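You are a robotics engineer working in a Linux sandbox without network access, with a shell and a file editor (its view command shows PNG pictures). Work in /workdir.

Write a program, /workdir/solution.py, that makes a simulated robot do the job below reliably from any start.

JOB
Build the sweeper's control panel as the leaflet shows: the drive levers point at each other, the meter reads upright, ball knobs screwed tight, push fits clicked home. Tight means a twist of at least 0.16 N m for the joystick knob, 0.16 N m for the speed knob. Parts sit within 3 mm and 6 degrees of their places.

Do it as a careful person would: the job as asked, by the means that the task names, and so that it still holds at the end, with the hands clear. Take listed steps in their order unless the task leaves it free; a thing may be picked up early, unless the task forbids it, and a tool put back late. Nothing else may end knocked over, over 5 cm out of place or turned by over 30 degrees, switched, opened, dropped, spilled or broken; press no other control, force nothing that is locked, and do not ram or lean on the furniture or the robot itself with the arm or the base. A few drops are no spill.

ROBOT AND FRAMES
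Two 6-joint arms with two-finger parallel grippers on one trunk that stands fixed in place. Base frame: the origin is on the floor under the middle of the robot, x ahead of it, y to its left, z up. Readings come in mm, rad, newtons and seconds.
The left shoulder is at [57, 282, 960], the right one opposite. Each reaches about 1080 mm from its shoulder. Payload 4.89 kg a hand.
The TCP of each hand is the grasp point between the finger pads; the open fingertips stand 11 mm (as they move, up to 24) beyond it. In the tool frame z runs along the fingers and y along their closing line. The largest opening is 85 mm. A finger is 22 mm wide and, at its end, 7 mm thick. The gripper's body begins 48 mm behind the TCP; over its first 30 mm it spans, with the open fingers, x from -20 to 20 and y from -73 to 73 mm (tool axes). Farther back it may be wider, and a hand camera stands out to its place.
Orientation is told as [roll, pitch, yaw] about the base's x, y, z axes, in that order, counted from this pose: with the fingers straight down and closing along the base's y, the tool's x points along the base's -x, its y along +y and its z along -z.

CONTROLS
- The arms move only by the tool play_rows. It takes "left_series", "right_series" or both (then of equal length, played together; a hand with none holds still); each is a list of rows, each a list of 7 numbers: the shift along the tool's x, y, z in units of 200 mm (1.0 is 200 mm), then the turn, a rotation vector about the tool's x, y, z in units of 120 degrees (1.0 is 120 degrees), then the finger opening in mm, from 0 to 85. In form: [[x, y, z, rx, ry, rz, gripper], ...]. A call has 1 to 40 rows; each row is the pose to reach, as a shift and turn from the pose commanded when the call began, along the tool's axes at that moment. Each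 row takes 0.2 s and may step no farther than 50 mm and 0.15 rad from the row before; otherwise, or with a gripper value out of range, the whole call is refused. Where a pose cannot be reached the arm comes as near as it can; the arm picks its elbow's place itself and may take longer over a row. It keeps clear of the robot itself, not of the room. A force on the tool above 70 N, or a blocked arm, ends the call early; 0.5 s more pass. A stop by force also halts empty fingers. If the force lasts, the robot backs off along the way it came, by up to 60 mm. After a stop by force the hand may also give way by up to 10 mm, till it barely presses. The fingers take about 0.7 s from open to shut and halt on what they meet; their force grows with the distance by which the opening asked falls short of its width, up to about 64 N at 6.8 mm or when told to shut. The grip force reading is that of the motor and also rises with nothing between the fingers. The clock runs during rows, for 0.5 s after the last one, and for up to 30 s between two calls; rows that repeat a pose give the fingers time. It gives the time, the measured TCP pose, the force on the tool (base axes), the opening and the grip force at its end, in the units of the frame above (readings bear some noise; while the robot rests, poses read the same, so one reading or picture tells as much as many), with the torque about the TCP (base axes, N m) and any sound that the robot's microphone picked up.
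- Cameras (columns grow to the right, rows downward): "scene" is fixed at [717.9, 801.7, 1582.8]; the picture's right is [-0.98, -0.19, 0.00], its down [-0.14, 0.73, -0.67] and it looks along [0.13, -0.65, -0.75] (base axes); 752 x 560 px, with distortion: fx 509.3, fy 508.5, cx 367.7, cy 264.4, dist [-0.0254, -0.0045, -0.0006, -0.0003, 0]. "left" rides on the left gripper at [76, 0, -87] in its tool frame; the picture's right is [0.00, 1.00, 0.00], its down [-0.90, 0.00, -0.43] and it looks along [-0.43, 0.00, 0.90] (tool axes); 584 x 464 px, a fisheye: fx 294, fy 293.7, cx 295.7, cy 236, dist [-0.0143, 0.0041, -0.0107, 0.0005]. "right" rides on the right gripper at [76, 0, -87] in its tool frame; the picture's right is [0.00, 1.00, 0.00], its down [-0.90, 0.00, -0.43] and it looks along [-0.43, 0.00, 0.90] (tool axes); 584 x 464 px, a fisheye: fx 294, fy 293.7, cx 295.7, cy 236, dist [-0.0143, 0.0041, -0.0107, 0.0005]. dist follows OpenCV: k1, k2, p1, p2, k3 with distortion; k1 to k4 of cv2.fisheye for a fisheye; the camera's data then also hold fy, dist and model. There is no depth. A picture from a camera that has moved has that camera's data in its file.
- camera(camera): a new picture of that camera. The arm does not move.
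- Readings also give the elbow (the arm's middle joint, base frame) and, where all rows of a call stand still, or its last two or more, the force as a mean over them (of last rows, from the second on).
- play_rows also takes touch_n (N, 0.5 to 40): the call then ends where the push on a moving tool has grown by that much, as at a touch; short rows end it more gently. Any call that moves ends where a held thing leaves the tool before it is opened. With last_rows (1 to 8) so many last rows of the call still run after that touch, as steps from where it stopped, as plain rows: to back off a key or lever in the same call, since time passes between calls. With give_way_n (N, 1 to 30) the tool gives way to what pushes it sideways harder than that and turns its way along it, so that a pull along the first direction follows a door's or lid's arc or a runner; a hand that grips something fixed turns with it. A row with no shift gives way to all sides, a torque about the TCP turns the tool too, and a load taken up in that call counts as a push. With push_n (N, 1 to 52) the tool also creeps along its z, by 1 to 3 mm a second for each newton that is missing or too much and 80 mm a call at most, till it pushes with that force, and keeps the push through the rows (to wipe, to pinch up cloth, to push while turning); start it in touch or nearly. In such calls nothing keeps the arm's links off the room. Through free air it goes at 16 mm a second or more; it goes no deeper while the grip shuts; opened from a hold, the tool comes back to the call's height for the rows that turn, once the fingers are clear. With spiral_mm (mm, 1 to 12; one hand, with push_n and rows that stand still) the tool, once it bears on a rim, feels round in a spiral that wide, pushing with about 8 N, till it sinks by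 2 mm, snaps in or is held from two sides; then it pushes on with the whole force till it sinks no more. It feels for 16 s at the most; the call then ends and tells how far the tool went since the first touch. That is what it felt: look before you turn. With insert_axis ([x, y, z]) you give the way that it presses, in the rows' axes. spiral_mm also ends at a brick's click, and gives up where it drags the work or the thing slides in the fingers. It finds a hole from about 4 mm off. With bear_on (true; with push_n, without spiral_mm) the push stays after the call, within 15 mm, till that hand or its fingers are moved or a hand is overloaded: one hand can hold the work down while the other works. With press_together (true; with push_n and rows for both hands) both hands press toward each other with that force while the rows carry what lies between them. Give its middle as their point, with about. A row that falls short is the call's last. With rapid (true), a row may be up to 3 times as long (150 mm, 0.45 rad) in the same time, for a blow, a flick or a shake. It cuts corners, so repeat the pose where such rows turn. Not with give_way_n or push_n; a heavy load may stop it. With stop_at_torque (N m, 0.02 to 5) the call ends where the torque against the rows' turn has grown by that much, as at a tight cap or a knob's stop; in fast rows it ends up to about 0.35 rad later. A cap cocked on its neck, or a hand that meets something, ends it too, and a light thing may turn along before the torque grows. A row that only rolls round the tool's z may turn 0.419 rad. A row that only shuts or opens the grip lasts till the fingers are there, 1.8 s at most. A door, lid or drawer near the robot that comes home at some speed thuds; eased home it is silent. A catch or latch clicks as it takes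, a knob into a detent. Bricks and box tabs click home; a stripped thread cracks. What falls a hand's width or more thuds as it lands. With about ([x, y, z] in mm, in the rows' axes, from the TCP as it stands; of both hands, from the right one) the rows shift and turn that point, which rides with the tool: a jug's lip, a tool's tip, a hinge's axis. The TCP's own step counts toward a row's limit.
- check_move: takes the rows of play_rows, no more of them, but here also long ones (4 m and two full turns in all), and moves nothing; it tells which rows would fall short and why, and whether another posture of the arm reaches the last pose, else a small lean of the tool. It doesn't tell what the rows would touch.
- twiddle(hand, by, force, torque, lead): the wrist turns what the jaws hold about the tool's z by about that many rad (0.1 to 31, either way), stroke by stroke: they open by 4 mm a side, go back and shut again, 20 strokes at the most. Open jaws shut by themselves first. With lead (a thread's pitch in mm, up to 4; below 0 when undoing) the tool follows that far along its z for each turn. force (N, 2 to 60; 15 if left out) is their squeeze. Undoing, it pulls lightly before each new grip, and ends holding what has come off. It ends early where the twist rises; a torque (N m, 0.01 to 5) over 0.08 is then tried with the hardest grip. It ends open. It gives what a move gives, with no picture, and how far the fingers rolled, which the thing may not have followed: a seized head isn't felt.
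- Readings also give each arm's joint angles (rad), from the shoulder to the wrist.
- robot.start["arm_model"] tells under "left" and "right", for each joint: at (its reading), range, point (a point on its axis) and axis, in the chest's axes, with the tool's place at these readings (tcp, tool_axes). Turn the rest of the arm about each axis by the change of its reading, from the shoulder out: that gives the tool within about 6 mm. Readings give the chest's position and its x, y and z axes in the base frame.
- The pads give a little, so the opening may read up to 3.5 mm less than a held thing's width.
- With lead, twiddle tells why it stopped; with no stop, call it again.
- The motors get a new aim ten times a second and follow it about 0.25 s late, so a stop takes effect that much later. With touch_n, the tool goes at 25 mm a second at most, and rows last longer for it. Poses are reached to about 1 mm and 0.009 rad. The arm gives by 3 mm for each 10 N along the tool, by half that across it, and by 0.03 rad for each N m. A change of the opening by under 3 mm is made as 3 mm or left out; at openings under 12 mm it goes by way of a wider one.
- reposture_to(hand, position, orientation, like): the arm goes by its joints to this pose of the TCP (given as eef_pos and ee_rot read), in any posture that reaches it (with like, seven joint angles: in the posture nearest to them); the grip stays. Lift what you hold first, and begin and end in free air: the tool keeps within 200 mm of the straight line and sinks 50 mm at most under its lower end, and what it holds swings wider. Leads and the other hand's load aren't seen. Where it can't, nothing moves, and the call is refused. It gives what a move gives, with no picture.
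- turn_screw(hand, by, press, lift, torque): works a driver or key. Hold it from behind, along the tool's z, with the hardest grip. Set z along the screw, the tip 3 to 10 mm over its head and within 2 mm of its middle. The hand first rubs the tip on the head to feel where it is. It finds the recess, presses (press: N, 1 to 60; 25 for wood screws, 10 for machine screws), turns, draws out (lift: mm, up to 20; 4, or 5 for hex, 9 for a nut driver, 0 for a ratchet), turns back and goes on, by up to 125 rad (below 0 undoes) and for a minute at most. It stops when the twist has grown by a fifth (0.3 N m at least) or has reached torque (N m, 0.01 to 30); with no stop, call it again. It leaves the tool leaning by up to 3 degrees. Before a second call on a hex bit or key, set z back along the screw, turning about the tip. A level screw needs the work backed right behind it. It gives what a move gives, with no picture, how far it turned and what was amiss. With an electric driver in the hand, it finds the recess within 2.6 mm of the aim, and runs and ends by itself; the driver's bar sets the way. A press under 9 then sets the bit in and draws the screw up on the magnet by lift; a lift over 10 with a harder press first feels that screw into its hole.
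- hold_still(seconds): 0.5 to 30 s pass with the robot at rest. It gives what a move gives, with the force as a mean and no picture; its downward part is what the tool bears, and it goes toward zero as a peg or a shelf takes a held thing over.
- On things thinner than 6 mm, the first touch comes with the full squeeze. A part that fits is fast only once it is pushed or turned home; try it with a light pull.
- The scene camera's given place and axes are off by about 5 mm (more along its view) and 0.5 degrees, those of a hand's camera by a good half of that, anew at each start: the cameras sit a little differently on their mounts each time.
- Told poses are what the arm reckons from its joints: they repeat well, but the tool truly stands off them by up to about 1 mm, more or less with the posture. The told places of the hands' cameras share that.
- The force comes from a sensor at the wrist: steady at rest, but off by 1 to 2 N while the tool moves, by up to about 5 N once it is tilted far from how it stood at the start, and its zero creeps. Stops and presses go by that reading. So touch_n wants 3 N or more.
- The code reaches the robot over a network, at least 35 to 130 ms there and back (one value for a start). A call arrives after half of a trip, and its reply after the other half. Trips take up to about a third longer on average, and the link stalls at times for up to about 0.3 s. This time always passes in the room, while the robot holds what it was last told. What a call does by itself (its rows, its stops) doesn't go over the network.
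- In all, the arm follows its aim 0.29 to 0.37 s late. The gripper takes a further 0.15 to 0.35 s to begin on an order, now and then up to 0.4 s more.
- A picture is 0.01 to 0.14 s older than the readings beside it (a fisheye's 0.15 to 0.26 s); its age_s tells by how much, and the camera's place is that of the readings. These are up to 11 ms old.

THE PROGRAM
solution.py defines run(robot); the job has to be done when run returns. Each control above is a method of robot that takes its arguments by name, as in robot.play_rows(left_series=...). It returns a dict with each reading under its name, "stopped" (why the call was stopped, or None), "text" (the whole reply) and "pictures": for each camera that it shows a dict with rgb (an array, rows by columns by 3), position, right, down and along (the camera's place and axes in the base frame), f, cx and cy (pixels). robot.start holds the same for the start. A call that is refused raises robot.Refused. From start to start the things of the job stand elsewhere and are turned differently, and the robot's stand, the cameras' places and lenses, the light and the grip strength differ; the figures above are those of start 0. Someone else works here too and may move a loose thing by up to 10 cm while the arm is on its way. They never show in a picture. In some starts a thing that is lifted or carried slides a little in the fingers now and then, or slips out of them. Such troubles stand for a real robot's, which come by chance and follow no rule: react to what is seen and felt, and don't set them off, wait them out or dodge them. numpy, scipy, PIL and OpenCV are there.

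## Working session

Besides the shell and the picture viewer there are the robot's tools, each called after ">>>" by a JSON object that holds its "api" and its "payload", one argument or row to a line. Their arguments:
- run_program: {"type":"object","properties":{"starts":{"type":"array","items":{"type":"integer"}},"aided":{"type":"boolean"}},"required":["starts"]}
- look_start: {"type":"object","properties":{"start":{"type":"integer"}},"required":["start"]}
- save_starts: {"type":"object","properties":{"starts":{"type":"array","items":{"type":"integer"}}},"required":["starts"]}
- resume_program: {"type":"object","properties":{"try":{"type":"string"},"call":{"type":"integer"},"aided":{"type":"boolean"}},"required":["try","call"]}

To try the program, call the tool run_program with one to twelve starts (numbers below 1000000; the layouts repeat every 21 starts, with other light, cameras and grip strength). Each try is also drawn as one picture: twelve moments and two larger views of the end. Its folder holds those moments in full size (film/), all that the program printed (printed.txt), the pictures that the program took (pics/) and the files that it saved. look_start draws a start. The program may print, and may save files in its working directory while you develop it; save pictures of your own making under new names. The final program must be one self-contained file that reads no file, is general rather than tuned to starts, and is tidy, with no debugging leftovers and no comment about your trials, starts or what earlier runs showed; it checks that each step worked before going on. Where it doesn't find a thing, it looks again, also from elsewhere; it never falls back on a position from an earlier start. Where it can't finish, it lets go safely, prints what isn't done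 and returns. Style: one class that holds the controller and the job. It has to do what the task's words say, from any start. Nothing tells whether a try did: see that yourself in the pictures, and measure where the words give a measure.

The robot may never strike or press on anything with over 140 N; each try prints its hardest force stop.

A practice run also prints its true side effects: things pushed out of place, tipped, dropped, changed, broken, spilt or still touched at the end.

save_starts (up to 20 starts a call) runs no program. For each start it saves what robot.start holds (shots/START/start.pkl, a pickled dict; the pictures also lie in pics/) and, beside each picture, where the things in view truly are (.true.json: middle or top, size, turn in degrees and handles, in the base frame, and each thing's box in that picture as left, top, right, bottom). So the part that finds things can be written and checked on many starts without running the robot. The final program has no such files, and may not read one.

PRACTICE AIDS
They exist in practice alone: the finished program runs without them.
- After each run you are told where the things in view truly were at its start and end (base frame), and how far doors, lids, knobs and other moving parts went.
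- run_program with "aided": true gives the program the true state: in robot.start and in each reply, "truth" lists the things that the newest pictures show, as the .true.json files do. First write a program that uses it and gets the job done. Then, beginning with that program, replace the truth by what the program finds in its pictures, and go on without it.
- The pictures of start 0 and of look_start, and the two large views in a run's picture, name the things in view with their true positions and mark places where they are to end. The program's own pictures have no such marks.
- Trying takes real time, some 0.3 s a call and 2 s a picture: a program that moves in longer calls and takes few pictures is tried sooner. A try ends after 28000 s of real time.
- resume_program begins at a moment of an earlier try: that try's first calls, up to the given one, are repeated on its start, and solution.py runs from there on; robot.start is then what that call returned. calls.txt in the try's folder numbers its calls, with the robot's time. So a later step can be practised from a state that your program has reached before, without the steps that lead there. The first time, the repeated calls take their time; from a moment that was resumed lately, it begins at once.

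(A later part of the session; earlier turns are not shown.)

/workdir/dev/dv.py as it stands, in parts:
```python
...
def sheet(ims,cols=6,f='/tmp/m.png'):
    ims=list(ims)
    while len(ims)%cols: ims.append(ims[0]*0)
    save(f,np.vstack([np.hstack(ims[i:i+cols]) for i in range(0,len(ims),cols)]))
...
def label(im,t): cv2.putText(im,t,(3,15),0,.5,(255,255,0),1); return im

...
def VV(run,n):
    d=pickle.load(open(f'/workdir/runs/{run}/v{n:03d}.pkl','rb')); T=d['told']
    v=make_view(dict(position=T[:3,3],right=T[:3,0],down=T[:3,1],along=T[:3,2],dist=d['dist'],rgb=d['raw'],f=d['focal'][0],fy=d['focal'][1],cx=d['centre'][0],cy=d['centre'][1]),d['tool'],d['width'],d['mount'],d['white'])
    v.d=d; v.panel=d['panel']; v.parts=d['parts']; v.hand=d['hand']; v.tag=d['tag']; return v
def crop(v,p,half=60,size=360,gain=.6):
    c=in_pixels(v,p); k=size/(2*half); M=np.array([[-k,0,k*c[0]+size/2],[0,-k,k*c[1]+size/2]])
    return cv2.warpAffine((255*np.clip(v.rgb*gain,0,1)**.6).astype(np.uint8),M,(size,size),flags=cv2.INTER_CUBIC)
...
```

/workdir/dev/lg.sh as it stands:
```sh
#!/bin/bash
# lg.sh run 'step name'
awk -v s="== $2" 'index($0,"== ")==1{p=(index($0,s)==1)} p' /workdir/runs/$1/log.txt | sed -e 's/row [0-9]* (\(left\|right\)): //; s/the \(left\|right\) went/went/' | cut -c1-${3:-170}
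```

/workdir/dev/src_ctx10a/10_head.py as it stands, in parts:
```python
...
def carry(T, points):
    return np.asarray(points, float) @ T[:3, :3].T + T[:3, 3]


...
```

>>> {"api": "run_program", "payload": {
  "starts": [108,109,110,111,112,113,114,115,116,117]
}}

```text
start 108: the program ran to its end; ended at 1226 s after 418 calls; force stops 0; side effects: none; picture: runs/029_start108/film.png
truly, at the start (base frame, mm): control panel middle [808.0, 22.0, 819.0], turned -85.0 degrees; drive lever middle [892.0, 499.0, 835.0], turned -88.0 degrees; lever seal middle [811.0, 526.0, 755.0], turned -102.0 degrees; drive lever middle [952.0, 500.0, 835.0], turned -88.0 degrees; lever seal middle [797.0, 375.0, 755.0], turned -81.0 degrees; joystick boot middle [796.0, -531.0, 769.0], turned -59.0 degrees; grab bar middle [1065.0, -219.0, 822.0], turned -89.0 degrees; grab bar middle [995.0, -220.0, 822.0], turned -89.0 degrees; hand rest middle [1012.0, 492.0, 812.0], turned -88.0 degrees; battery meter middle [669.0, 497.0, 767.0], turned -46.0 degrees; light switch middle [697.0, 416.0, 768.0], turned -113.0 degrees; horn button middle [723.0, -328.0, 766.0], turned -113.0 degrees; key switch middle [718.0, -459.0, 766.0], turned -114.0 degrees; ignition key middle [707.0, -535.0, 775.0], turned -108.0 degrees; power outlet middle [777.0, -326.0, 765.0], turned -94.0 degrees; outlet cover middle [887.0, -473.0, 760.0], turned -125.0 degrees
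truly, at the end (base frame, mm): control panel middle [808.0, 22.0, 819.0], turned -85.0 degrees; drive lever middle [812.0, -19.0, 842.0], turned 95.0 degrees; lever seal middle [817.0, -79.0, 795.0], turned -85.0 degrees; drive lever middle [799.0, 132.0, 842.0], turned -85.0 degrees; lever seal middle [794.0, 192.0, 795.0], turned -85.0 degrees; joystick boot middle [816.0, -179.0, 809.0], turned -45.0 degrees; grab bar middle [721.0, 49.0, 828.0], turned -85.0 degrees; grab bar middle [890.0, 64.0, 828.0], turned -85.0 degrees; hand rest middle [741.0, -185.0, 819.0], turned -85.0 degrees; battery meter middle [863.0, 267.0, 783.0], turned -85.0 degrees; light switch middle [782.0, 265.0, 786.0], turned -85.0 degrees; horn button middle [769.0, -17.0, 789.0], turned -93.0 degrees; key switch middle [763.0, 53.0, 784.0], turned -85.0 degrees; ignition key middle [763.0, 53.0, 805.0], turned -85.0 degrees; power outlet middle [757.0, 123.0, 784.0], turned -59.0 degrees; outlet cover middle [757.0, 123.0, 800.0], turned -75.0 degrees
done outlet:p31T!DROPp30 bar:p10T!p23R

start 109: the program ran to its end; ended at 1208 s after 410 calls; force stops 0; side effects: none; picture: runs/029_start109/film.png
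truly, at the start (base frame, mm): control panel middle [794.0, 19.0, 819.0], turned -83.0 degrees; drive lever middle [915.0, 460.0, 835.0], turned -95.0 degrees; lever seal middle [825.0, 502.0, 755.0], turned -118.0 degrees; drive lever middle [975.0, 455.0, 835.0], turned -95.0 degrees; lever seal middle [830.0, 421.0, 755.0], turned -115.0 degrees; joystick boot middle [783.0, -563.0, 769.0], turned -80.0 degrees; grab bar middle [1116.0, -250.0, 822.0], turned -95.0 degrees; grab bar middle [1046.0, -245.0, 822.0], turned -95.0 degrees; hand rest middle [1033.0, 440.0, 812.0], turned -95.0 degrees; battery meter middle [698.0, 474.0, 767.0], turned -75.0 degrees; light switch middle [708.0, 388.0, 768.0], turned -58.0 degrees; horn button middle [685.0, -371.0, 766.0], turned -117.0 degrees; key switch middle [671.0, -428.0, 766.0], turned -88.0 degrees; ignition key middle [696.0, -548.0, 775.0], turned -74.0 degrees; power outlet middle [773.0, -324.0, 765.0], turned -120.0 degrees; outlet cover middle [758.0, -416.0, 760.0], turned -98.0 degrees
truly, at the end (base frame, mm): control panel middle [794.0, 19.0, 819.0], turned -83.0 degrees; drive lever middle [798.0, -21.0, 842.0], turned 97.0 degrees; lever seal middle [774.0, 188.0, 795.0], turned -83.0 degrees; drive lever middle [782.0, 129.0, 842.0], turned -83.0 degrees; lever seal middle [805.0, -81.0, 795.0], turned -83.0 degrees; joystick boot middle [807.0, -181.0, 809.0], turned -41.0 degrees; grab bar middle [705.0, 44.0, 828.0], turned -83.0 degrees; grab bar middle [874.0, 64.0, 828.0], turned -83.0 degrees; hand rest middle [733.0, -190.0, 819.0], turned -83.0 degrees; battery meter middle [840.0, 266.0, 783.0], turned -83.0 degrees; light switch middle [760.0, 262.0, 786.0], turned -83.0 degrees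; horn button middle [756.0, -21.0, 789.0], turned -96.0 degrees; key switch middle [748.0, 49.0, 784.0], turned -85.0 degrees; ignition key middle [748.0, 49.0, 805.0], turned -83.0 degrees; power outlet middle [740.0, 118.0, 784.0], turned -83.0 degrees; outlet cover middle [740.0, 118.0, 800.0], turned -60.0 degrees
light switch: it is not where it was
done light:seek!p32 key:sp!p17 brake:sp!p26

start 110: the program ran to its end; ended at 1360 s after 454 calls; force stops 0; side effects: none; picture: runs/029_start110/film.png
truly, at the start (base frame, mm): control panel middle [811.0, 25.0, 819.0], turned -89.0 degrees; drive lever middle [897.0, 461.0, 835.0], turned -95.0 degrees; lever seal middle [783.0, 504.0, 755.0], turned -104.0 degrees; drive lever middle [957.0, 455.0, 835.0], turned -95.0 degrees; lever seal middle [785.0, 440.0, 755.0], turned -91.0 degrees; joystick boot middle [796.0, -565.0, 769.0], turned -87.0 degrees; grab bar middle [1099.0, -222.0, 822.0], turned -92.0 degrees; grab bar middle [1029.0, -219.0, 822.0], turned -92.0 degrees; hand rest middle [1015.0, 439.0, 812.0], turned -95.0 degrees; battery meter middle [668.0, 512.0, 767.0], turned -95.0 degrees; light switch middle [713.0, 381.0, 768.0], turned -84.0 degrees; horn button middle [662.0, -313.0, 766.0], turned -76.0 degrees; key switch middle [705.0, -447.0, 766.0], turned -108.0 degrees; ignition key middle [702.0, -547.0, 775.0], turned -124.0 degrees; power outlet middle [818.0, -331.0, 765.0], turned -56.0 degrees; outlet cover middle [646.0, -426.0, 760.0], turned -95.0 degrees
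truly, at the end (base frame, mm): control panel middle [811.0, 25.0, 819.0], turned -89.0 degrees; drive lever middle [812.0, -16.0, 842.0], turned 91.0 degrees; lever seal middle [809.0, 195.0, 795.0], turned -89.0 degrees; drive lever middle [810.0, 135.0, 842.0], turned -89.0 degrees; lever seal middle [812.0, -76.0, 795.0], turned -89.0 degrees; joystick boot middle [804.0, -175.0, 809.0], turned -60.0 degrees; grab bar middle [726.0, 58.0, 828.0], turned -89.0 degrees; grab bar middle [896.0, 61.0, 828.0], turned -89.0 degrees; hand rest middle [730.0, -176.0, 819.0], turned -89.0 degrees; battery meter middle [883.0, 266.0, 783.0], turned -89.0 degrees; light switch middle [803.0, 270.0, 786.0], turned -90.0 degrees; horn button middle [770.0, -11.0, 789.0], turned -60.0 degrees; key switch middle [769.0, 59.0, 784.0], turned -86.0 degrees; ignition key middle [769.0, 59.0, 805.0], turned -90.0 degrees; power outlet middle [768.0, 129.0, 784.0], turned 9.0 degrees; outlet cover middle [768.0, 129.0, 800.0], turned -49.0 degrees
meter: it is not where it was
power outlet: it slipped out of the fingers
done meter:seek!p20 outlet:DROPseekvia!p22 key:sp!p17 cover:sp!p26 brake:sp!p27

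start 111: the program ran to its end; ended at 1337 s after 438 calls; force stops 0; side effects: none; picture: runs/029_start111/film.png
truly, at the start (base frame, mm): control panel middle [802.0, 24.0, 819.0], turned -85.0 degrees; drive lever middle [909.0, 490.0, 835.0], turned -105.0 degrees; lever seal middle [800.0, 482.0, 755.0], turned -76.0 degrees; drive lever middle [967.0, 474.0, 835.0], turned -105.0 degrees; lever seal middle [802.0, 402.0, 755.0], turned -131.0 degrees; joystick boot middle [817.0, -563.0, 769.0], turned -65.0 degrees; grab bar middle [1076.0, -214.0, 822.0], turned -90.0 degrees; grab bar middle [1006.0, -215.0, 822.0], turned -90.0 degrees; hand rest middle [1022.0, 449.0, 812.0], turned -105.0 degrees; battery meter middle [674.0, 499.0, 767.0], turned -70.0 degrees; light switch middle [699.0, 413.0, 768.0], turned -66.0 degrees; horn button middle [667.0, -332.0, 766.0], turned -105.0 degrees; key switch middle [666.0, -423.0, 766.0], turned -84.0 degrees; ignition key middle [717.0, -569.0, 775.0], turned -62.0 degrees; power outlet middle [743.0, -320.0, 765.0], turned -113.0 degrees; outlet cover middle [759.0, -387.0, 760.0], turned -63.0 degrees
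truly, at the end (base frame, mm): control panel middle [802.0, 24.0, 819.0], turned -85.0 degrees; drive lever middle [806.0, -16.0, 842.0], turned 95.0 degrees; lever seal middle [786.0, 193.0, 795.0], turned -86.0 degrees; drive lever middle [792.0, 134.0, 842.0], turned -85.0 degrees; lever seal middle [811.0, -75.0, 795.0], turned -85.0 degrees; joystick boot middle [809.0, -176.0, 809.0], turned -12.0 degrees; grab bar middle [714.0, 51.0, 828.0], turned -85.0 degrees; grab bar middle [883.0, 67.0, 828.0], turned -85.0 degrees; hand rest middle [735.0, -183.0, 819.0], turned -85.0 degrees; battery meter middle [855.0, 270.0, 783.0], turned -85.0 degrees; light switch middle [775.0, 268.0, 786.0], turned -84.0 degrees; horn button middle [763.0, -15.0, 789.0], turned -85.0 degrees; key switch middle [757.0, 55.0, 784.0], turned -86.0 degrees; ignition key middle [757.0, 56.0, 805.0], turned -85.0 degrees; power outlet middle [750.0, 125.0, 784.0], turned -82.0 degrees; outlet cover middle [750.0, 125.0, 800.0], turned -28.0 degrees
joystick boot: it is not where it was
joystick boot: there is no free way for the right hand
done boot:seekseek seal:sp

start 112: the program ran to its end; ended at 1174 s after 393 calls; force stops 0; side effects: none; picture: runs/029_start112/film.png
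truly, at the start (base frame, mm): control panel middle [805.0, 6.0, 819.0], turned -82.0 degrees; drive lever middle [870.0, 477.0, 835.0], turned -88.0 degrees; lever seal middle [748.0, 510.0, 755.0], turned -71.0 degrees; drive lever middle [930.0, 479.0, 835.0], turned -88.0 degrees; lever seal middle [791.0, 366.0, 755.0], turned -68.0 degrees; joystick boot middle [838.0, -565.0, 769.0], turned -97.0 degrees; grab bar middle [1121.0, -216.0, 822.0], turned -89.0 degrees; grab bar middle [1052.0, -217.0, 822.0], turned -89.0 degrees; hand rest middle [990.0, 471.0, 812.0], turned -88.0 degrees; battery meter middle [653.0, 461.0, 767.0], turned -79.0 degrees; light switch middle [675.0, 385.0, 768.0], turned -112.0 degrees; horn button middle [683.0, -335.0, 766.0], turned -87.0 degrees; key switch middle [704.0, -437.0, 766.0], turned -57.0 degrees; ignition key middle [726.0, -563.0, 775.0], turned -102.0 degrees; power outlet middle [810.0, -362.0, 765.0], turned -121.0 degrees; outlet cover middle [763.0, -435.0, 760.0], turned -104.0 degrees
truly, at the end (base frame, mm): control panel middle [805.0, 6.0, 819.0], turned -82.0 degrees; drive lever middle [812.0, -34.0, 842.0], turned 98.0 degrees; lever seal middle [781.0, 175.0, 795.0], turned -82.0 degrees; drive lever middle [790.0, 115.0, 842.0], turned -82.0 degrees; lever seal middle [820.0, -93.0, 795.0], turned -82.0 degrees; joystick boot middle [824.0, -194.0, 809.0], turned -73.0 degrees; grab bar middle [716.0, 28.0, 828.0], turned -82.0 degrees; grab bar middle [885.0, 53.0, 828.0], turned -82.0 degrees; hand rest middle [750.0, -204.0, 819.0], turned -82.0 degrees; battery meter middle [845.0, 254.0, 783.0], turned -81.0 degrees; light switch middle [765.0, 248.0, 786.0], turned -82.0 degrees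; horn button middle [769.0, -35.0, 789.0], turned -63.0 degrees; key switch middle [759.0, 34.0, 784.0], turned -87.0 degrees; ignition key middle [759.0, 35.0, 805.0], turned -82.0 degrees; power outlet middle [749.0, 104.0, 784.0], turned -82.0 degrees; outlet cover middle [749.0, 104.0, 800.0], turned -66.0 degrees
done seal:sp

start 113: the program ran to its end; ended at 1278 s after 424 calls; force stops 0; side effects: none; picture: runs/029_start113/film.png
truly, at the start (base frame, mm): control panel middle [848.0, 13.0, 819.0], turned -87.0 degrees; drive lever middle [904.0, 469.0, 835.0], turned -76.0 degrees; lever seal middle [764.0, 499.0, 755.0], turned -118.0 degrees; drive lever middle [963.0, 484.0, 835.0], turned -76.0 degrees; lever seal middle [794.0, 415.0, 755.0], turned -91.0 degrees; joystick boot middle [800.0, -543.0, 769.0], turned -80.0 degrees; grab bar middle [1095.0, -213.0, 822.0], turned -90.0 degrees; grab bar middle [1025.0, -212.0, 822.0], turned -90.0 degrees; hand rest middle [1023.0, 488.0, 812.0], turned -76.0 degrees; battery meter middle [668.0, 486.0, 767.0], turned -90.0 degrees; light switch middle [716.0, 383.0, 768.0], turned -124.0 degrees; horn button middle [658.0, -341.0, 766.0], turned -101.0 degrees; key switch middle [643.0, -393.0, 766.0], turned -89.0 degrees; ignition key middle [720.0, -531.0, 775.0], turned -90.0 degrees; power outlet middle [780.0, -326.0, 765.0], turned -121.0 degrees; outlet cover middle [779.0, -418.0, 760.0], turned -82.0 degrees
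truly, at the end (base frame, mm): control panel middle [848.0, 13.0, 819.0], turned -87.0 degrees; drive lever middle [851.0, -28.0, 842.0], turned 93.0 degrees; lever seal middle [839.0, 183.0, 795.0], turned -87.0 degrees; drive lever middle [842.0, 123.0, 842.0], turned -87.0 degrees; lever seal middle [854.0, -87.0, 795.0], turned -87.0 degrees; joystick boot middle [850.0, -188.0, 809.0], turned -62.0 degrees; grab bar middle [761.0, 43.0, 828.0], turned -87.0 degrees; grab bar middle [931.0, 52.0, 828.0], turned -87.0 degrees; hand rest middle [775.0, -192.0, 819.0], turned -87.0 degrees; battery meter middle [910.0, 256.0, 783.0], turned -86.0 degrees; light switch middle [830.0, 257.0, 786.0], turned -87.0 degrees; horn button middle [808.0, -25.0, 789.0], turned -67.0 degrees; key switch middle [804.0, 45.0, 784.0], turned -87.0 degrees; ignition key middle [804.0, 45.0, 805.0], turned -87.0 degrees; power outlet middle [800.0, 115.0, 784.0], turned -88.0 degrees; outlet cover middle [800.0, 115.0, 800.0], turned -49.0 degrees
left seal: it is not where it was
done key:sp!p16 seal:seek broom:!p25Rseek

start 114: the program ran to its end; ended at 1262 s after 431 calls; force stops 0; side effects: none; picture: runs/029_start114/film.png
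truly, at the start (base frame, mm): control panel middle [824.0, -15.0, 819.0], turned -87.0 degrees; drive lever middle [895.0, 500.0, 835.0], turned -97.0 degrees; lever seal middle [776.0, 488.0, 755.0], turned -109.0 degrees; drive lever middle [954.0, 493.0, 835.0], turned -97.0 degrees; lever seal middle [701.0, 379.0, 755.0], turned -73.0 degrees; joystick boot middle [815.0, -535.0, 769.0], turned -107.0 degrees; grab bar middle [1086.0, -203.0, 822.0], turned -86.0 degrees; grab bar middle [1016.0, -207.0, 822.0], turned -86.0 degrees; hand rest middle [1013.0, 476.0, 812.0], turned -97.0 degrees; battery meter middle [673.0, 481.0, 767.0], turned -115.0 degrees; light switch middle [780.0, 320.0, 768.0], turned -122.0 degrees; horn button middle [665.0, -358.0, 766.0], turned -120.0 degrees; key switch middle [646.0, -418.0, 766.0], turned -115.0 degrees; ignition key middle [720.0, -512.0, 775.0], turned -81.0 degrees; power outlet middle [778.0, -359.0, 765.0], turned -89.0 degrees; outlet cover middle [894.0, -473.0, 760.0], turned -75.0 degrees
truly, at the end (base frame, mm): control panel middle [824.0, -15.0, 819.0], turned -87.0 degrees; drive lever middle [826.0, -55.0, 842.0], turned 93.0 degrees; lever seal middle [830.0, -114.0, 795.0], turned -87.0 degrees; drive lever middle [818.0, 96.0, 842.0], turned -87.0 degrees; lever seal middle [814.0, 155.0, 795.0], turned -87.0 degrees; joystick boot middle [825.0, -215.0, 809.0], turned -87.0 degrees; grab bar middle [737.0, 15.0, 828.0], turned -87.0 degrees; grab bar middle [907.0, 25.0, 828.0], turned -87.0 degrees; hand rest middle [750.0, -219.0, 819.0], turned -87.0 degrees; battery meter middle [885.0, 229.0, 783.0], turned -87.0 degrees; light switch middle [805.0, 230.0, 786.0], turned -86.0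 degrees; horn button middle [784.0, -52.0, 789.0], turned -102.0 degrees; key switch middle [780.0, 18.0, 784.0], turned -87.0 degrees; ignition key middle [780.0, 18.0, 805.0], turned -88.0 degrees; power outlet middle [776.0, 88.0, 784.0], turned -56.0 degrees; outlet cover middle [776.0, 88.0, 800.0], turned 163.0 degrees
outlet cover: it slipped out of the fingers
done cover:THUDDROPseekvia!p12 bar:sp!p18R

start 115: the program ran to its end; ended at 1199 s after 393 calls; force stops 0; side effects: none; picture: runs/029_start115/film.png
truly, at the start (base frame, mm): control panel middle [850.0, 28.0, 819.0], turned -89.0 degrees; drive lever middle [890.0, 446.0, 835.0], turned -82.0 degrees; lever seal middle [794.0, 513.0, 755.0], turned -96.0 degrees; drive lever middle [949.0, 455.0, 835.0], turned -82.0 degrees; lever seal middle [695.0, 400.0, 755.0], turned -101.0 degrees; joystick boot middle [804.0, -517.0, 769.0], turned -66.0 degrees; grab bar middle [1122.0, -229.0, 822.0], turned -89.0 degrees; grab bar middle [1052.0, -231.0, 822.0], turned -89.0 degrees; hand rest middle [1010.0, 453.0, 812.0], turned -82.0 degrees; battery meter middle [670.0, 472.0, 767.0], turned -90.0 degrees; light switch middle [673.0, 303.0, 768.0], turned -69.0 degrees; horn button middle [677.0, -372.0, 766.0], turned -72.0 degrees; key switch middle [695.0, -459.0, 766.0], turned -99.0 degrees; ignition key middle [662.0, -528.0, 775.0], turned -76.0 degrees; power outlet middle [845.0, -346.0, 765.0], turned -122.0 degrees; outlet cover middle [653.0, -313.0, 760.0], turned -83.0 degrees
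truly, at the end (base frame, mm): control panel middle [850.0, 28.0, 819.0], turned -89.0 degrees; drive lever middle [852.0, -13.0, 842.0], turned 91.0 degrees; lever seal middle [853.0, -71.0, 795.0], turned -89.0 degrees; drive lever middle [848.0, 139.0, 842.0], turned -89.0 degrees; lever seal middle [846.0, 198.0, 795.0], turned -88.0 degrees; joystick boot middle [845.0, -172.0, 809.0], turned -29.0 degrees; grab bar middle [765.0, 61.0, 828.0], turned -89.0 degrees; grab bar middle [934.0, 65.0, 828.0], turned -89.0 degrees; hand rest middle [770.0, -174.0, 819.0], turned -89.0 degrees; battery meter middle [919.0, 270.0, 783.0], turned -88.0 degrees; light switch middle [839.0, 273.0, 786.0], turned -89.0 degrees; horn button middle [809.0, -8.0, 789.0], turned -41.0 degrees; key switch middle [807.0, 62.0, 784.0], turned -90.0 degrees; ignition key middle [807.0, 62.0, 805.0], turned -89.0 degrees; power outlet middle [806.0, 132.0, 784.0], turned -90.0 degrees; outlet cover middle [806.0, 132.0, 800.0], turned -51.0 degrees
done key:sp!p16 seal:sp brake:sp!p18

start 116: the program ran to its end; ended at 1296 s after 425 calls; force stops 0; side effects: none; picture: runs/029_start116/film.png
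truly, at the start (base frame, mm): control panel middle [794.0, -24.0, 819.0], turned -79.0 degrees; drive lever middle [890.0, 456.0, 835.0], turned -84.0 degrees; lever seal middle [789.0, 501.0, 755.0], turned -87.0 degrees; drive lever middle [950.0, 462.0, 835.0], turned -84.0 degrees; lever seal middle [787.0, 427.0, 755.0], turned -104.0 degrees; joystick boot middle [782.0, -504.0, 769.0], turned -83.0 degrees; grab bar middle [1118.0, -201.0, 822.0], turned -96.0 degrees; grab bar middle [1048.0, -194.0, 822.0], turned -96.0 degrees; hand rest middle [1011.0, 458.0, 812.0], turned -84.0 degrees; battery meter middle [696.0, 463.0, 767.0], turned -94.0 degrees; light switch middle [750.0, 332.0, 768.0], turned -55.0 degrees; horn button middle [718.0, -363.0, 766.0], turned -107.0 degrees; key switch middle [706.0, -459.0, 766.0], turned -107.0 degrees; ignition key middle [696.0, -543.0, 775.0], turned -112.0 degrees; power outlet middle [782.0, -370.0, 765.0], turned -106.0 degrees; outlet cover middle [659.0, -366.0, 760.0], turned -72.0 degrees
truly, at the end (base frame, mm): control panel middle [794.0, -24.0, 819.0], turned -79.0 degrees; drive lever middle [802.0, -64.0, 842.0], turned 101.0 degrees; lever seal middle [814.0, -122.0, 795.0], turned -79.0 degrees; drive lever middle [773.0, 85.0, 842.0], turned -79.0 degrees; lever seal middle [761.0, 143.0, 795.0], turned -79.0 degrees; joystick boot middle [823.0, -223.0, 809.0], turned -58.0 degrees; grab bar middle [704.0, -6.0, 828.0], turned -79.0 degrees; grab bar middle [871.0, 27.0, 828.0], turned -79.0 degrees; hand rest middle [750.0, -237.0, 819.0], turned -79.0 degrees; battery meter middle [821.0, 226.0, 783.0], turned -79.0 degrees; light switch middle [741.0, 215.0, 786.0], turned -78.0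 degrees; horn button middle [760.0, -67.0, 789.0], turned -81.0 degrees; key switch middle [746.0, 2.0, 784.0], turned -81.0 degrees; ignition key middle [746.0, 2.0, 805.0], turned -79.0 degrees; power outlet middle [732.0, 71.0, 784.0], turned -79.0 degrees; outlet cover middle [732.0, 71.0, 800.0], turned -30.0 degrees
meter: it slipped out of the fingers
done meter:DROPseek!p22 outlet:p27T!p37

start 117: the program ran to its end; ended at 1140 s after 397 calls; force stops 0; side effects: none; picture: runs/029_start117/film.png
truly, at the start (base frame, mm): control panel middle [826.0, 5.0, 819.0], turned -94.0 degrees; drive lever middle [897.0, 478.0, 835.0], turned -86.0 degrees; lever seal middle [816.0, 529.0, 755.0], turned -70.0 degrees; drive lever middle [957.0, 482.0, 835.0], turned -86.0 degrees; lever seal middle [791.0, 385.0, 755.0], turned -95.0 degrees; joystick boot middle [817.0, -565.0, 769.0], turned -88.0 degrees; grab bar middle [1106.0, -205.0, 822.0], turned -84.0 degrees; grab bar middle [1036.0, -212.0, 822.0], turned -84.0 degrees; hand rest middle [1018.0, 476.0, 812.0], turned -86.0 degrees; battery meter middle [676.0, 459.0, 767.0], turned -58.0 degrees; light switch middle [719.0, 368.0, 768.0], turned -99.0 degrees; horn button middle [646.0, -328.0, 766.0], turned -95.0 degrees; key switch middle [710.0, -426.0, 766.0], turned -106.0 degrees; ignition key middle [717.0, -534.0, 775.0], turned -73.0 degrees; power outlet middle [757.0, -327.0, 765.0], turned -103.0 degrees; outlet cover middle [795.0, -439.0, 760.0], turned -76.0 degrees
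truly, at the end (base frame, mm): control panel middle [826.0, 5.0, 819.0], turned -94.0 degrees; drive lever middle [823.0, -36.0, 842.0], turned 86.0 degrees; lever seal middle [820.0, -95.0, 795.0], turned -94.0 degrees; drive lever middle [835.0, 115.0, 842.0], turned -94.0 degrees; lever seal middle [838.0, 174.0, 795.0], turned -94.0 degrees; joystick boot middle [802.0, -194.0, 809.0], turned -65.0 degrees; grab bar middle [744.0, 46.0, 828.0], turned -94.0 degrees; grab bar middle [914.0, 33.0, 828.0], turned -94.0 degrees; hand rest middle [727.0, -189.0, 819.0], turned -94.0 degrees; battery meter middle [919.0, 239.0, 783.0], turned -94.0 degrees; light switch middle [839.0, 249.0, 786.0], turned -93.0 degrees; horn button middle [782.0, -27.0, 789.0], turned -69.0 degrees; key switch middle [787.0, 43.0, 784.0], turned -95.0 degrees; ignition key middle [787.0, 43.0, 805.0], turned -95.0 degrees; power outlet middle [792.0, 112.0, 784.0], turned -78.0 degrees; outlet cover middle [792.0, 112.0, 800.0], turned -35.0 degrees
done outlet:p33T!p29
```

```bash
cd /workdir/dev; export OMP_NUM_THREADS=1; grep -h "twid" ../runs/029_*/log.txt | sed 's/.*lead=1.25//' | cut -c1-150; grep -h " lift" ../runs/029_*/log.txt | awk '{print $3"/"$5}' | tr '\n' ' '; echo; ./lg.sh 029_start111 'joystick boot' 190; ./lg.sh 029_start113 'review' 190; ./lg.sh 029_start108 'power outlet' 190
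python - <<'E'
from dv import *
ims=[]
for s in range(108,118):
    run=f'029_start{s}'; n=len(glob.glob(f'/workdir/runs/{run}/v*.pkl'))
    a,b=VV(run,n-1),VV(run,n)
    ims+= [label(crop(a,carry(a.panel,(-235,-20,20)),130,220),str(s)),crop(b,carry(b.panel,(200,30,40)),150,220)]
sheet(ims,6)
E
```

```text
 [1.7 -2.2 4.6 -0.1 0.3 -119.8] F [0.1 -0.2 0 ] w 42.8 g 0.0 fingers rolled: 17.802 | strokes: 7
 [1.4 -0.8 2.4 -0.8 -0.9 -120.1] F [0 -0.6 -0.3] w 42.3 g 0.1 fingers rolled: 15.708 | strokes: 6
 [-0.7 -1.2 1.9 -0 0.6 56.8] F [0.1 -0.8 -0.5] w 42.8 g 0.1 fingers rolled: 3.997 | strokes: 4 | stopped: the twist at the wrist rose to the torque as
 [0.8 0.5 3.6 0.2 -0.3 -149.5] F [0.1 -0.4 -0.3] w 51.2 g 0.0 fingers rolled: 18.326 | strokes: 7
 [0.6 -0 2.6 -1.5 0 -148.9] F [-0.1 -0.8 0.2] w 51.2 g 0.0 fingers rolled: 15.708 | strokes: 6
 [-0.1 -2.3 3 -0.7 1.3 0.2] F [-0.2 -0.6 0.3] w 51.2 g 0.2 fingers rolled: 4.363 | strokes: 4 | stopped: the twist at the wrist rose to the torque ask
 [1.2 -1 3.3 0.4 -1.1 -150.1] F [0.3 0.4 0.5] w 43.5 g 0.0 fingers rolled: 18.326 | strokes: 7
 [1.2 -0.6 1.1 0.3 -0.2 -150.5] F [0 0.3 0.9] w 42.9 g 0.0 fingers rolled: 15.708 | strokes: 6
 [0.1 -1.1 0.8 -0.3 0 -3.9] F [-0.1 -0.1 0.6] w 42.9 g 0.1 fingers rolled: 3.63 | strokes: 4 | stopped: the twist at the wrist rose to the torque aske
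 [0.6 0.5 4.7 -0.3 -0.2 -150.2] F [-0.6 0.4 0.1] w 50.7 g 0.0 fingers rolled: 18.326 | strokes: 7
 [1.1 -0.6 2.5 -0.8 -0.2 -150.5] F [-0.9 0.8 0.4] w 51.3 g 0.0 fingers rolled: 15.708 | strokes: 6
 [-0.3 -1.9 1.9 -0.4 0.2 -5 ] F [-1.4 0.4 -0.5] w 51.3 g 0.2 fingers rolled: 3.63 | strokes: 4 | stopped: the twist at the wrist rose to the torque as
 [0.6 -1.2 4.3 -0.2 0.3 -159.7] F [-0.5 0.8 0 ] w 42.8 g 0.0 fingers rolled: 18.5 | strokes: 7
 [1.1 -1.1 2.3 1.1 0 -159.3] F [-0.4 0.4 0.4] w 44.0 g 0.0 fingers rolled: 15.708 | strokes: 6
 [0.3 0.6 1.2 0.1 -1.1 -7.3] F [-0.4 0 0.1] w 43.6 g 0.1 fingers rolled: 3.351 | strokes: 4 | stopped: the twist at the wrist rose to the torque asked
 [0.8 1.9 4.8 5.4 7.3 -139.1] F [0.1 0.7 0.2] w 51.2 g 0.0 fingers rolled: 15.01 | strokes: 6
 [1.2 2.8 0.6 5.8 7.4 -139.1] F [0.2 1 0.4] w 50.8 g 0.0 fingers rolled: 15.708 | strokes: 6
 [1.3 -0.2 -2.1 -2 -3.9 44 ] F [-0.8 0.5 -0.2] w 50.8 g 0.1 fingers rolled: 7.191 | strokes: 5 | stopped: the twist at the wrist rose to the torque as
 [-0.2 0.8 3.7 0.2 -0.3 -149.7] F [0.1 -0.5 -0.7] w 42.8 g 0.0 fingers rolled: 18.326 | strokes: 7
 [0.3 2.1 1.5 -0.7 -0.7 -149.9] F [-0.8 -1.6 0.6] w 43.5 g 0.0 fingers rolled: 15.708 | strokes: 6
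 [-0 0.1 0.6 -0.5 0.2 -10.2] F [-0.8 -1.6 0.2] w 42.8 g 0.0 fingers rolled: 3.543 | strokes: 4 | stopped: the twist at the wrist rose to the torque as
 [-0.1 1.1 4 -0.9 0.8 -149.7] F [-0.3 -1.3 0.1] w 51.2 g 0.1 fingers rolled: 18.326 | strokes: 7
 [0.1 0.4 1.4 -0.6 0.9 -148.7] F [-0.3 -1.3 0.3] w 51.2 g 0.0 fingers rolled: 15.708 | strokes: 6
 [-0.2 1.1 1 0.7 0 -3 ] F [-0.3 -0.9 0.1] w 50.8 g 0.0 fingers rolled: 3.473 | strokes: 4 | stopped: the twist at the wrist rose to the torque asked f
 [-0.5 -1.1 3.2 -0.5 -0.4 -151.4] F [-0.6 -0.1 1.1] w 43.2 g 0.0 fingers rolled: 18.326 | strokes: 7
 [0.3 -1.3 1.4 0.6 0.6 -151.2] F [-0.7 -0.2 1 ] w 42.5 g 0.0 fingers rolled: 15.708 | strokes: 6
 [0.1 0.2 0.6 -0.1 -0.8 -9.9] F [-0.3 0.3 0.7] w 42.5 g 0.1 fingers rolled: 3.595 | strokes: 4 | stopped: the twist at the wrist rose to the torque as
 [-1 1.1 6.1 0.6 -0.1 -150.4] F [-0.1 0.4 0.8] w 51.1 g 0.1 fingers rolled: 15.184 | strokes: 6
 [-1.5 0.4 4.6 0.7 0.1 -150.6] F [-0.3 0.7 1 ] w 51.1 g 0.0 fingers rolled: 15.708 | strokes: 6
 [-0.4 -0.7 3.6 0.3 -0.3 -2.9] F [-0.3 -0.1 1.6] w 51.1 g 0.1 fingers rolled: 6.72 | strokes: 5 | stopped: the twist at the wrist rose to the torque a
 [0.2 3.6 1.7 3 7.5 -140.1] F [0.4 -0.1 0.2] w 43.6 g 0.1 fingers rolled: 18.151 | strokes: 7
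 [0.3 4.7 -2.4 2.1 5 -109.7] F [0 0.5 -0.2] w 42.4 g 0.0 fingers rolled: 15.708 | strokes: 6
 [1.5 -0.2 -3.2 -2.9 -3.9 48.1] F [0.1 0 -0.1] w 42.4 g 0.1 fingers rolled: 4.381 | strokes: 4 | stopped: the twist at the wrist rose to the torque as
 [1 0.5 4.1 -0.2 -0 -119.1] F [0.2 0.1 -0.5] w 50.8 g 0.1 fingers rolled: 17.802 | strokes: 7
 [0.2 0.5 2.8 0.2 -0.2 -119.3] F [0.5 0.7 -0.2] w 51.2 g 0.2 fingers rolled: 15.708 | strokes: 6
 [0.4 0.3 2 0.6 -0.2 42.3] F [0.5 0.7 0.2] w 51.2 g 0.0 fingers rolled: 4.381 | strokes: 4 | stopped: the twist at the wrist rose to the torque asked 
 [-0.6 -1 3.6 -0 0 -150.5] F [-0.7 -0.1 0.4] w 42.4 g 0.1 fingers rolled: 18.326 | strokes: 7
 [-1.2 -0.3 1.9 0 0.2 -150.8] F [-0.7 0.1 0.1] w 42.8 g 0.0 fingers rolled: 15.708 | strokes: 6
 [-0.4 -0.7 2.1 -0.2 0.5 -7.5] F [-1 0 0] w 42.8 g 0.0 fingers rolled: 3.56 | strokes: 4 | stopped: the twist at the wrist rose to the torque asked fo
 [-0.1 -0.4 3.3 0.9 -0.5 -149.3] F [-0.8 0.4 0.2] w 51.2 g 0.1 fingers rolled: 18.326 | strokes: 7
 [0.2 -1.1 0.4 1.2 -0.4 -149.7] F [-0.7 -0.4 0.5] w 51.2 g 0.1 fingers rolled: 15.708 | strokes: 6
 [0.1 0.2 0.5 0.1 -1.6 -6.8] F [-0.6 -0.3 0.3] w 51.2 g 0.0 fingers rolled: 3.56 | strokes: 4 | stopped: the twist at the wrist rose to the torque ask
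 [-1.4 0.7 2.2 -2.8 11.5 -158.7] F [0.2 0 0.1] w 44.0 g 0.1 fingers rolled: 15.359 | strokes: 6
 [-1.1 0.9 -2.1 -2.2 11.6 -158 ] F [-0.3 -0.4 -0.3] w 43.5 g 0.0 fingers rolled: 15.708 | strokes: 6
 [-0.2 -0.2 -4.7 0.2 0.2 6 ] F [0.4 0.3 -0.1] w 43.5 g 0.1 fingers rolled: 6.301 | strokes: 5 | stopped: the twist at the wrist rose to the torque ask
 [-1.2 0.4 4.1 0.9 -0.3 -160 ] F [0.2 0.6 0.1] w 51.3 g 0.1 fingers rolled: 18.5 | strokes: 7
 [-1.2 1.2 1.9 0.6 -0 -159.8] F [0.2 0.6 0.4] w 51.3 g 0.1 fingers rolled: 15.708 | strokes: 6
 [-0.7 -1.5 1.7 -0.2 -0.8 -8.6] F [-0.4 0.4 0.2] w 51.3 g 0.1 fingers rolled: 3.229 | strokes: 4 | stopped: the twist at the wrist rose to the torque 
 [0.6 0.7 8 0.9 -0.8 -149.3] F [-0.5 -0.7 0 ] w 42.7 g 0.1 fingers rolled: 18.326 | strokes: 7
 [1.5 1.6 6.2 0.8 -0.7 -159.5] F [-0.6 -0.1 -0.3] w 43.9 g 0.0 fingers rolled: 15.882 | strokes: 6
 [0.6 0.5 5.6 -0.1 -1.5 -90.6] F [0.3 0.7 0.3] w 43.7 g 0.0 fingers rolled: 5.253 | strokes: 4 | stopped: the twist at the wrist rose to the torque as
 [0.5 1.5 5.3 -0.3 0.5 -159.3] F [0.4 0.3 0 ] w 51.1 g 0.0 fingers rolled: 15.359 | strokes: 6
 [0.9 1.1 2.7 1.1 -0.3 -158.6] F [0.4 0.2 -0.2] w 51.1 g 0.1 fingers rolled: 15.708 | strokes: 6
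 [-0 0.8 2 0.6 -0.9 -4.6] F [0 0.1 0.4] w 50.9 g 0.1 fingers rolled: 6.37 | strokes: 5 | stopped: the twist at the wrist rose to the torque asked for
 [-0.3 0.6 3.9 0.7 -0.2 -150.9] F [-0.9 0.3 -0.1] w 42.4 g 0.0 fingers rolled: 18.326 | strokes: 7
 [-0.8 -0.1 2.4 0.9 -1.3 -150.8] F [0 0.4 0.1] w 42.8 g 0.0 fingers rolled: 15.708 | strokes: 6
 [0.1 -0.2 1.7 -0.7 -0.8 -4.1] F [-0.5 0.4 0 ] w 42.8 g 0.1 fingers rolled: 3.543 | strokes: 4 | stopped: the twist at the wrist rose to the torque as
 [-0.7 1 7 0.4 0.5 -150.1] F [-0.5 0.7 -0.4] w 51.2 g 0.1 fingers rolled: 15.184 | strokes: 6
 [-0.3 1.4 5.2 0.4 0.4 -150.4] F [-0.4 0.4 0 ] w 51.2 g 0.1 fingers rolled: 15.708 | strokes: 6
 [0.4 -1.4 4.3 0.3 -0.5 28.6] F [-0.4 0.4 0.3] w 51.2 g 0.0 fingers rolled: 7.226 | strokes: 5 | stopped: the twist at the wrist rose to the torque as
1.4/2.4 1.8/2.6 0.1/2.7 0.5/3.3 0.3/3.6 2.2/2.4 2.1/2.9 0.6/1.8 0.2/3.5 0.3/3.1 1.5/3.1 2.0/1.2 0.1/2.4 0.6/2.8 0.4/2.5 1.7/2.7 1.0/1.7 0.2/1.3 0.5/3.6 0.2/3.7 1.0/2.4 2.4/2.5 0.4/1.4 0.6/4.1 0.8/3.6 1.4/1.9 1.1/2.1 0.0/1.3 0.3/4.0 0.2/2.6 1.7/2.2 1.6/2.7 0.3/2.1 0.5/3.3 0.3/3.5 1.7/1.8 1.7/3.1 0.4/1.3 0.5/2.6 0.6/3.2 1.2/2.3 2.1/3.4 0.7/1.5 0.3/2.8 0.6/3.8 1.1/2.4 1.9/1.8 0.7/1.9 0.4/2.7 0.6/3.0 
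== joystick boot 154 304
 plan right part [816.4 -563.3 750 -90 0 ] tool [816.4 -563.3 771.8] z [0 0 -10] w54 pt(0, 0, 4.5) -> GOAL [808.8 -176 790 -69.9 0 ] depth 98 cost 13 cpu 1.3
 measure v30 d=[0 0 0 0 0 0] n134 s 0.00 a 0.11 
 TROUBLE advance Trouble('it is not where it was')
 seek 158
 lying v[31, 32, 33] at [816.4 -563.3 768.8] reach 187: [809.4 -661.2 750.2 -70.2 0.5] mid [809.5 -661.1 769 ] merit 0.99 s 0.85 n261 cpu 7
 lying v[34, 35, 36, 37] at [809.5 -661.1 769 ] reach 42: [810.2 -661 750.6 -30.9 0.4] mid [810.1 -660.9 769.4] merit 0.94 s 0.81 n448 cpu 10
 found [810.2 -661 750.6 -30.9 0.4]
 plan right part [810.2 -661 750.6 -30.9 0.4] tool [809.8 -659.7 773.1] z [0.2 -0.7 -10 ] w54 pt(0, 0, 4.5) -> GOAL [808.8 -176 790 5.1 0 ] depth 98 cost 23 cpu 0.3
 measure v38 d=[-0.2 -0.2 0 0 0 0 ] n125 s 0.89 a 0.93 
 TROUBLE advance Trouble('there is no free way for the right hand')
 inhand v39 d=[0 0.2 -0.3 -0.1 0 -0 ] n84 s 0.26 w 42.0 tilt 4 views 1
 [185 388s] play touch=3.5 [0.5 0.1 0.7 0 -0.1 0 ] F [-0.6 -1.4 0.7] w 41.7 g 12.1 touch
 seek 189
 lying v[40, 41, 42] at [680.4 -439.9 769.5] reach 187: [679.3 -439.8 750.3 -89.9 0.1] mid [679.2 -439.8 769.1] merit 1.06 s 0.91 n276 cpu 7
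 lying v[43, 44, 45, 46] at [679.2 -439.8 769.1] reach 42: [679.5 -439.9 750.6 -89.9 0.5] mid [679.3 -439.8 769.4] merit 0.95 s 0.81 n448 cpu 12
 found [679.5 -439.9 750.6 -89.9 0.5]
 plan right part [679.5 -439.9 750.6 -89.9 0.5] tool [679.3 -439.8 772.5] z [0.1 -0 -10 ] w54 pt(0, 0, 4.5) -> GOAL [808.8 -176 790 -69.9 0 ] depth 98 cost 11 cpu 0.7
 measure v47 d=[-0.1 0.2 -0 0 0 0 ] n136 s 0.89 a 0.94 
 inhand v48 d=[0.1 0.1 -0.4 0.1 -0 0 ] n86 s 0.27 w 41.7 tilt 0 views 1
 [213 472s] play touch=5 [0 0.1 65.2 0.2 0 -0.2] F [-0.3 -0.8 -0.4] w 52.0 g 47.7 touch
 after v49 d=[-0.1 -0.3 0.7 -0.1 0 -0 ] n92 s 0.94 
== review
 after v58 d=[-0.1 0.2 0.6 -0 0 0 ] n136 s 0.98 
 after v58 d=[0.4 1.1 1.5 -0 -0.1 -0.2] n134 s 0.98 
 after v60 d=[0.7 -0.7 1.5 0.1 -0.1 -0.2] n133 s 0.98 
 after v60 d=[0.2 0.4 2.4 0 0 0 ] n136 s 0.98 
 seek 300
 lying v[61, 62, 63] at [839.7 181.5 790 ] reach 189: [839.6 181.8 790.5 -86.5 0.2] mid [839.6 181.8 795.8] merit 1.08 s 0.94 n334 cpu 10
 lying v[64, 65, 66, 67] at [839.6 181.8 795.8] reach 44: [839.7 181.7 801.4 -86.6 179.7] mid [839.7 181.7 796.1] merit 0.98 s 0.87 n611 cpu 9
 found [839.7 181.6 790.9 93.4 0.3]
== review
 after v81 d=[-0.1 0.3 -0.1 -0.1 -0.2 -0.1] n78 s 0.99 
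 after v81 d=[0.1 1 1.2 -0 -0.2 0.1] n104 s 0.98 
 after v83 d=[0.8 -0.7 1.8 0.1 0.2 -0.1] n104 s 0.99 
 after v83 d=[-0 0.2 1.8 0 0.3 -0.1] n98 s 0.94 
## key:sp!p16 seal:seek broom:!p25Rseek
== power outlet 105 198
 plan right part [777.8 -325.6 750 -90 0 ] tool [777.8 -325.6 797 ] z [0 0 -10] w34 pt(0, 0, 29) -> GOAL [759.1 123.6 768 -55.3 0 ] depth 22 cost 0 cpu 0.1
 measure v25 d=[-0 0 0 0 0 0] n128 s 0.71 a 0.95 
 inhand v26 d=[-0.7 0.7 0.8 0.4 0 -0 ] n84 s 0.75 w 34.9 tilt 0 views 1
 [114 219s] play touch=5 [-0.2 -0 1.9 0.1 -0.3 -0.2] F [0.2 0.7 0.9] w 34.9 g 44.9 touch
 [115 220s] play touch=8 [-0.1 0.1 1.9 0.3 -0.3 -0.2] F [0 0.1 1.5] w 34.9 g 44.9 touch
 push (46, 1.0) 31
 after v27 d=[-0.1 -0.2 2.8 0.1 -0 0 ] n75 s 0.89 
 thumb
 [127 244s] play touch=4 [757.4 123.8 824.5] F [0.2 0.6 1.4] w 20.4 g 0.1 touch
 [130 250s] play [757.8 123.5 823.3] F [-8 3 30] w 18.0 g 5.2 heard: snap
 [131 251s] play [757.8 123.6 823.3] F [0.5 0.5 0.1] w 20.4 g 0.1 the held thing left the tool
 push (52, 8.0) 30
```

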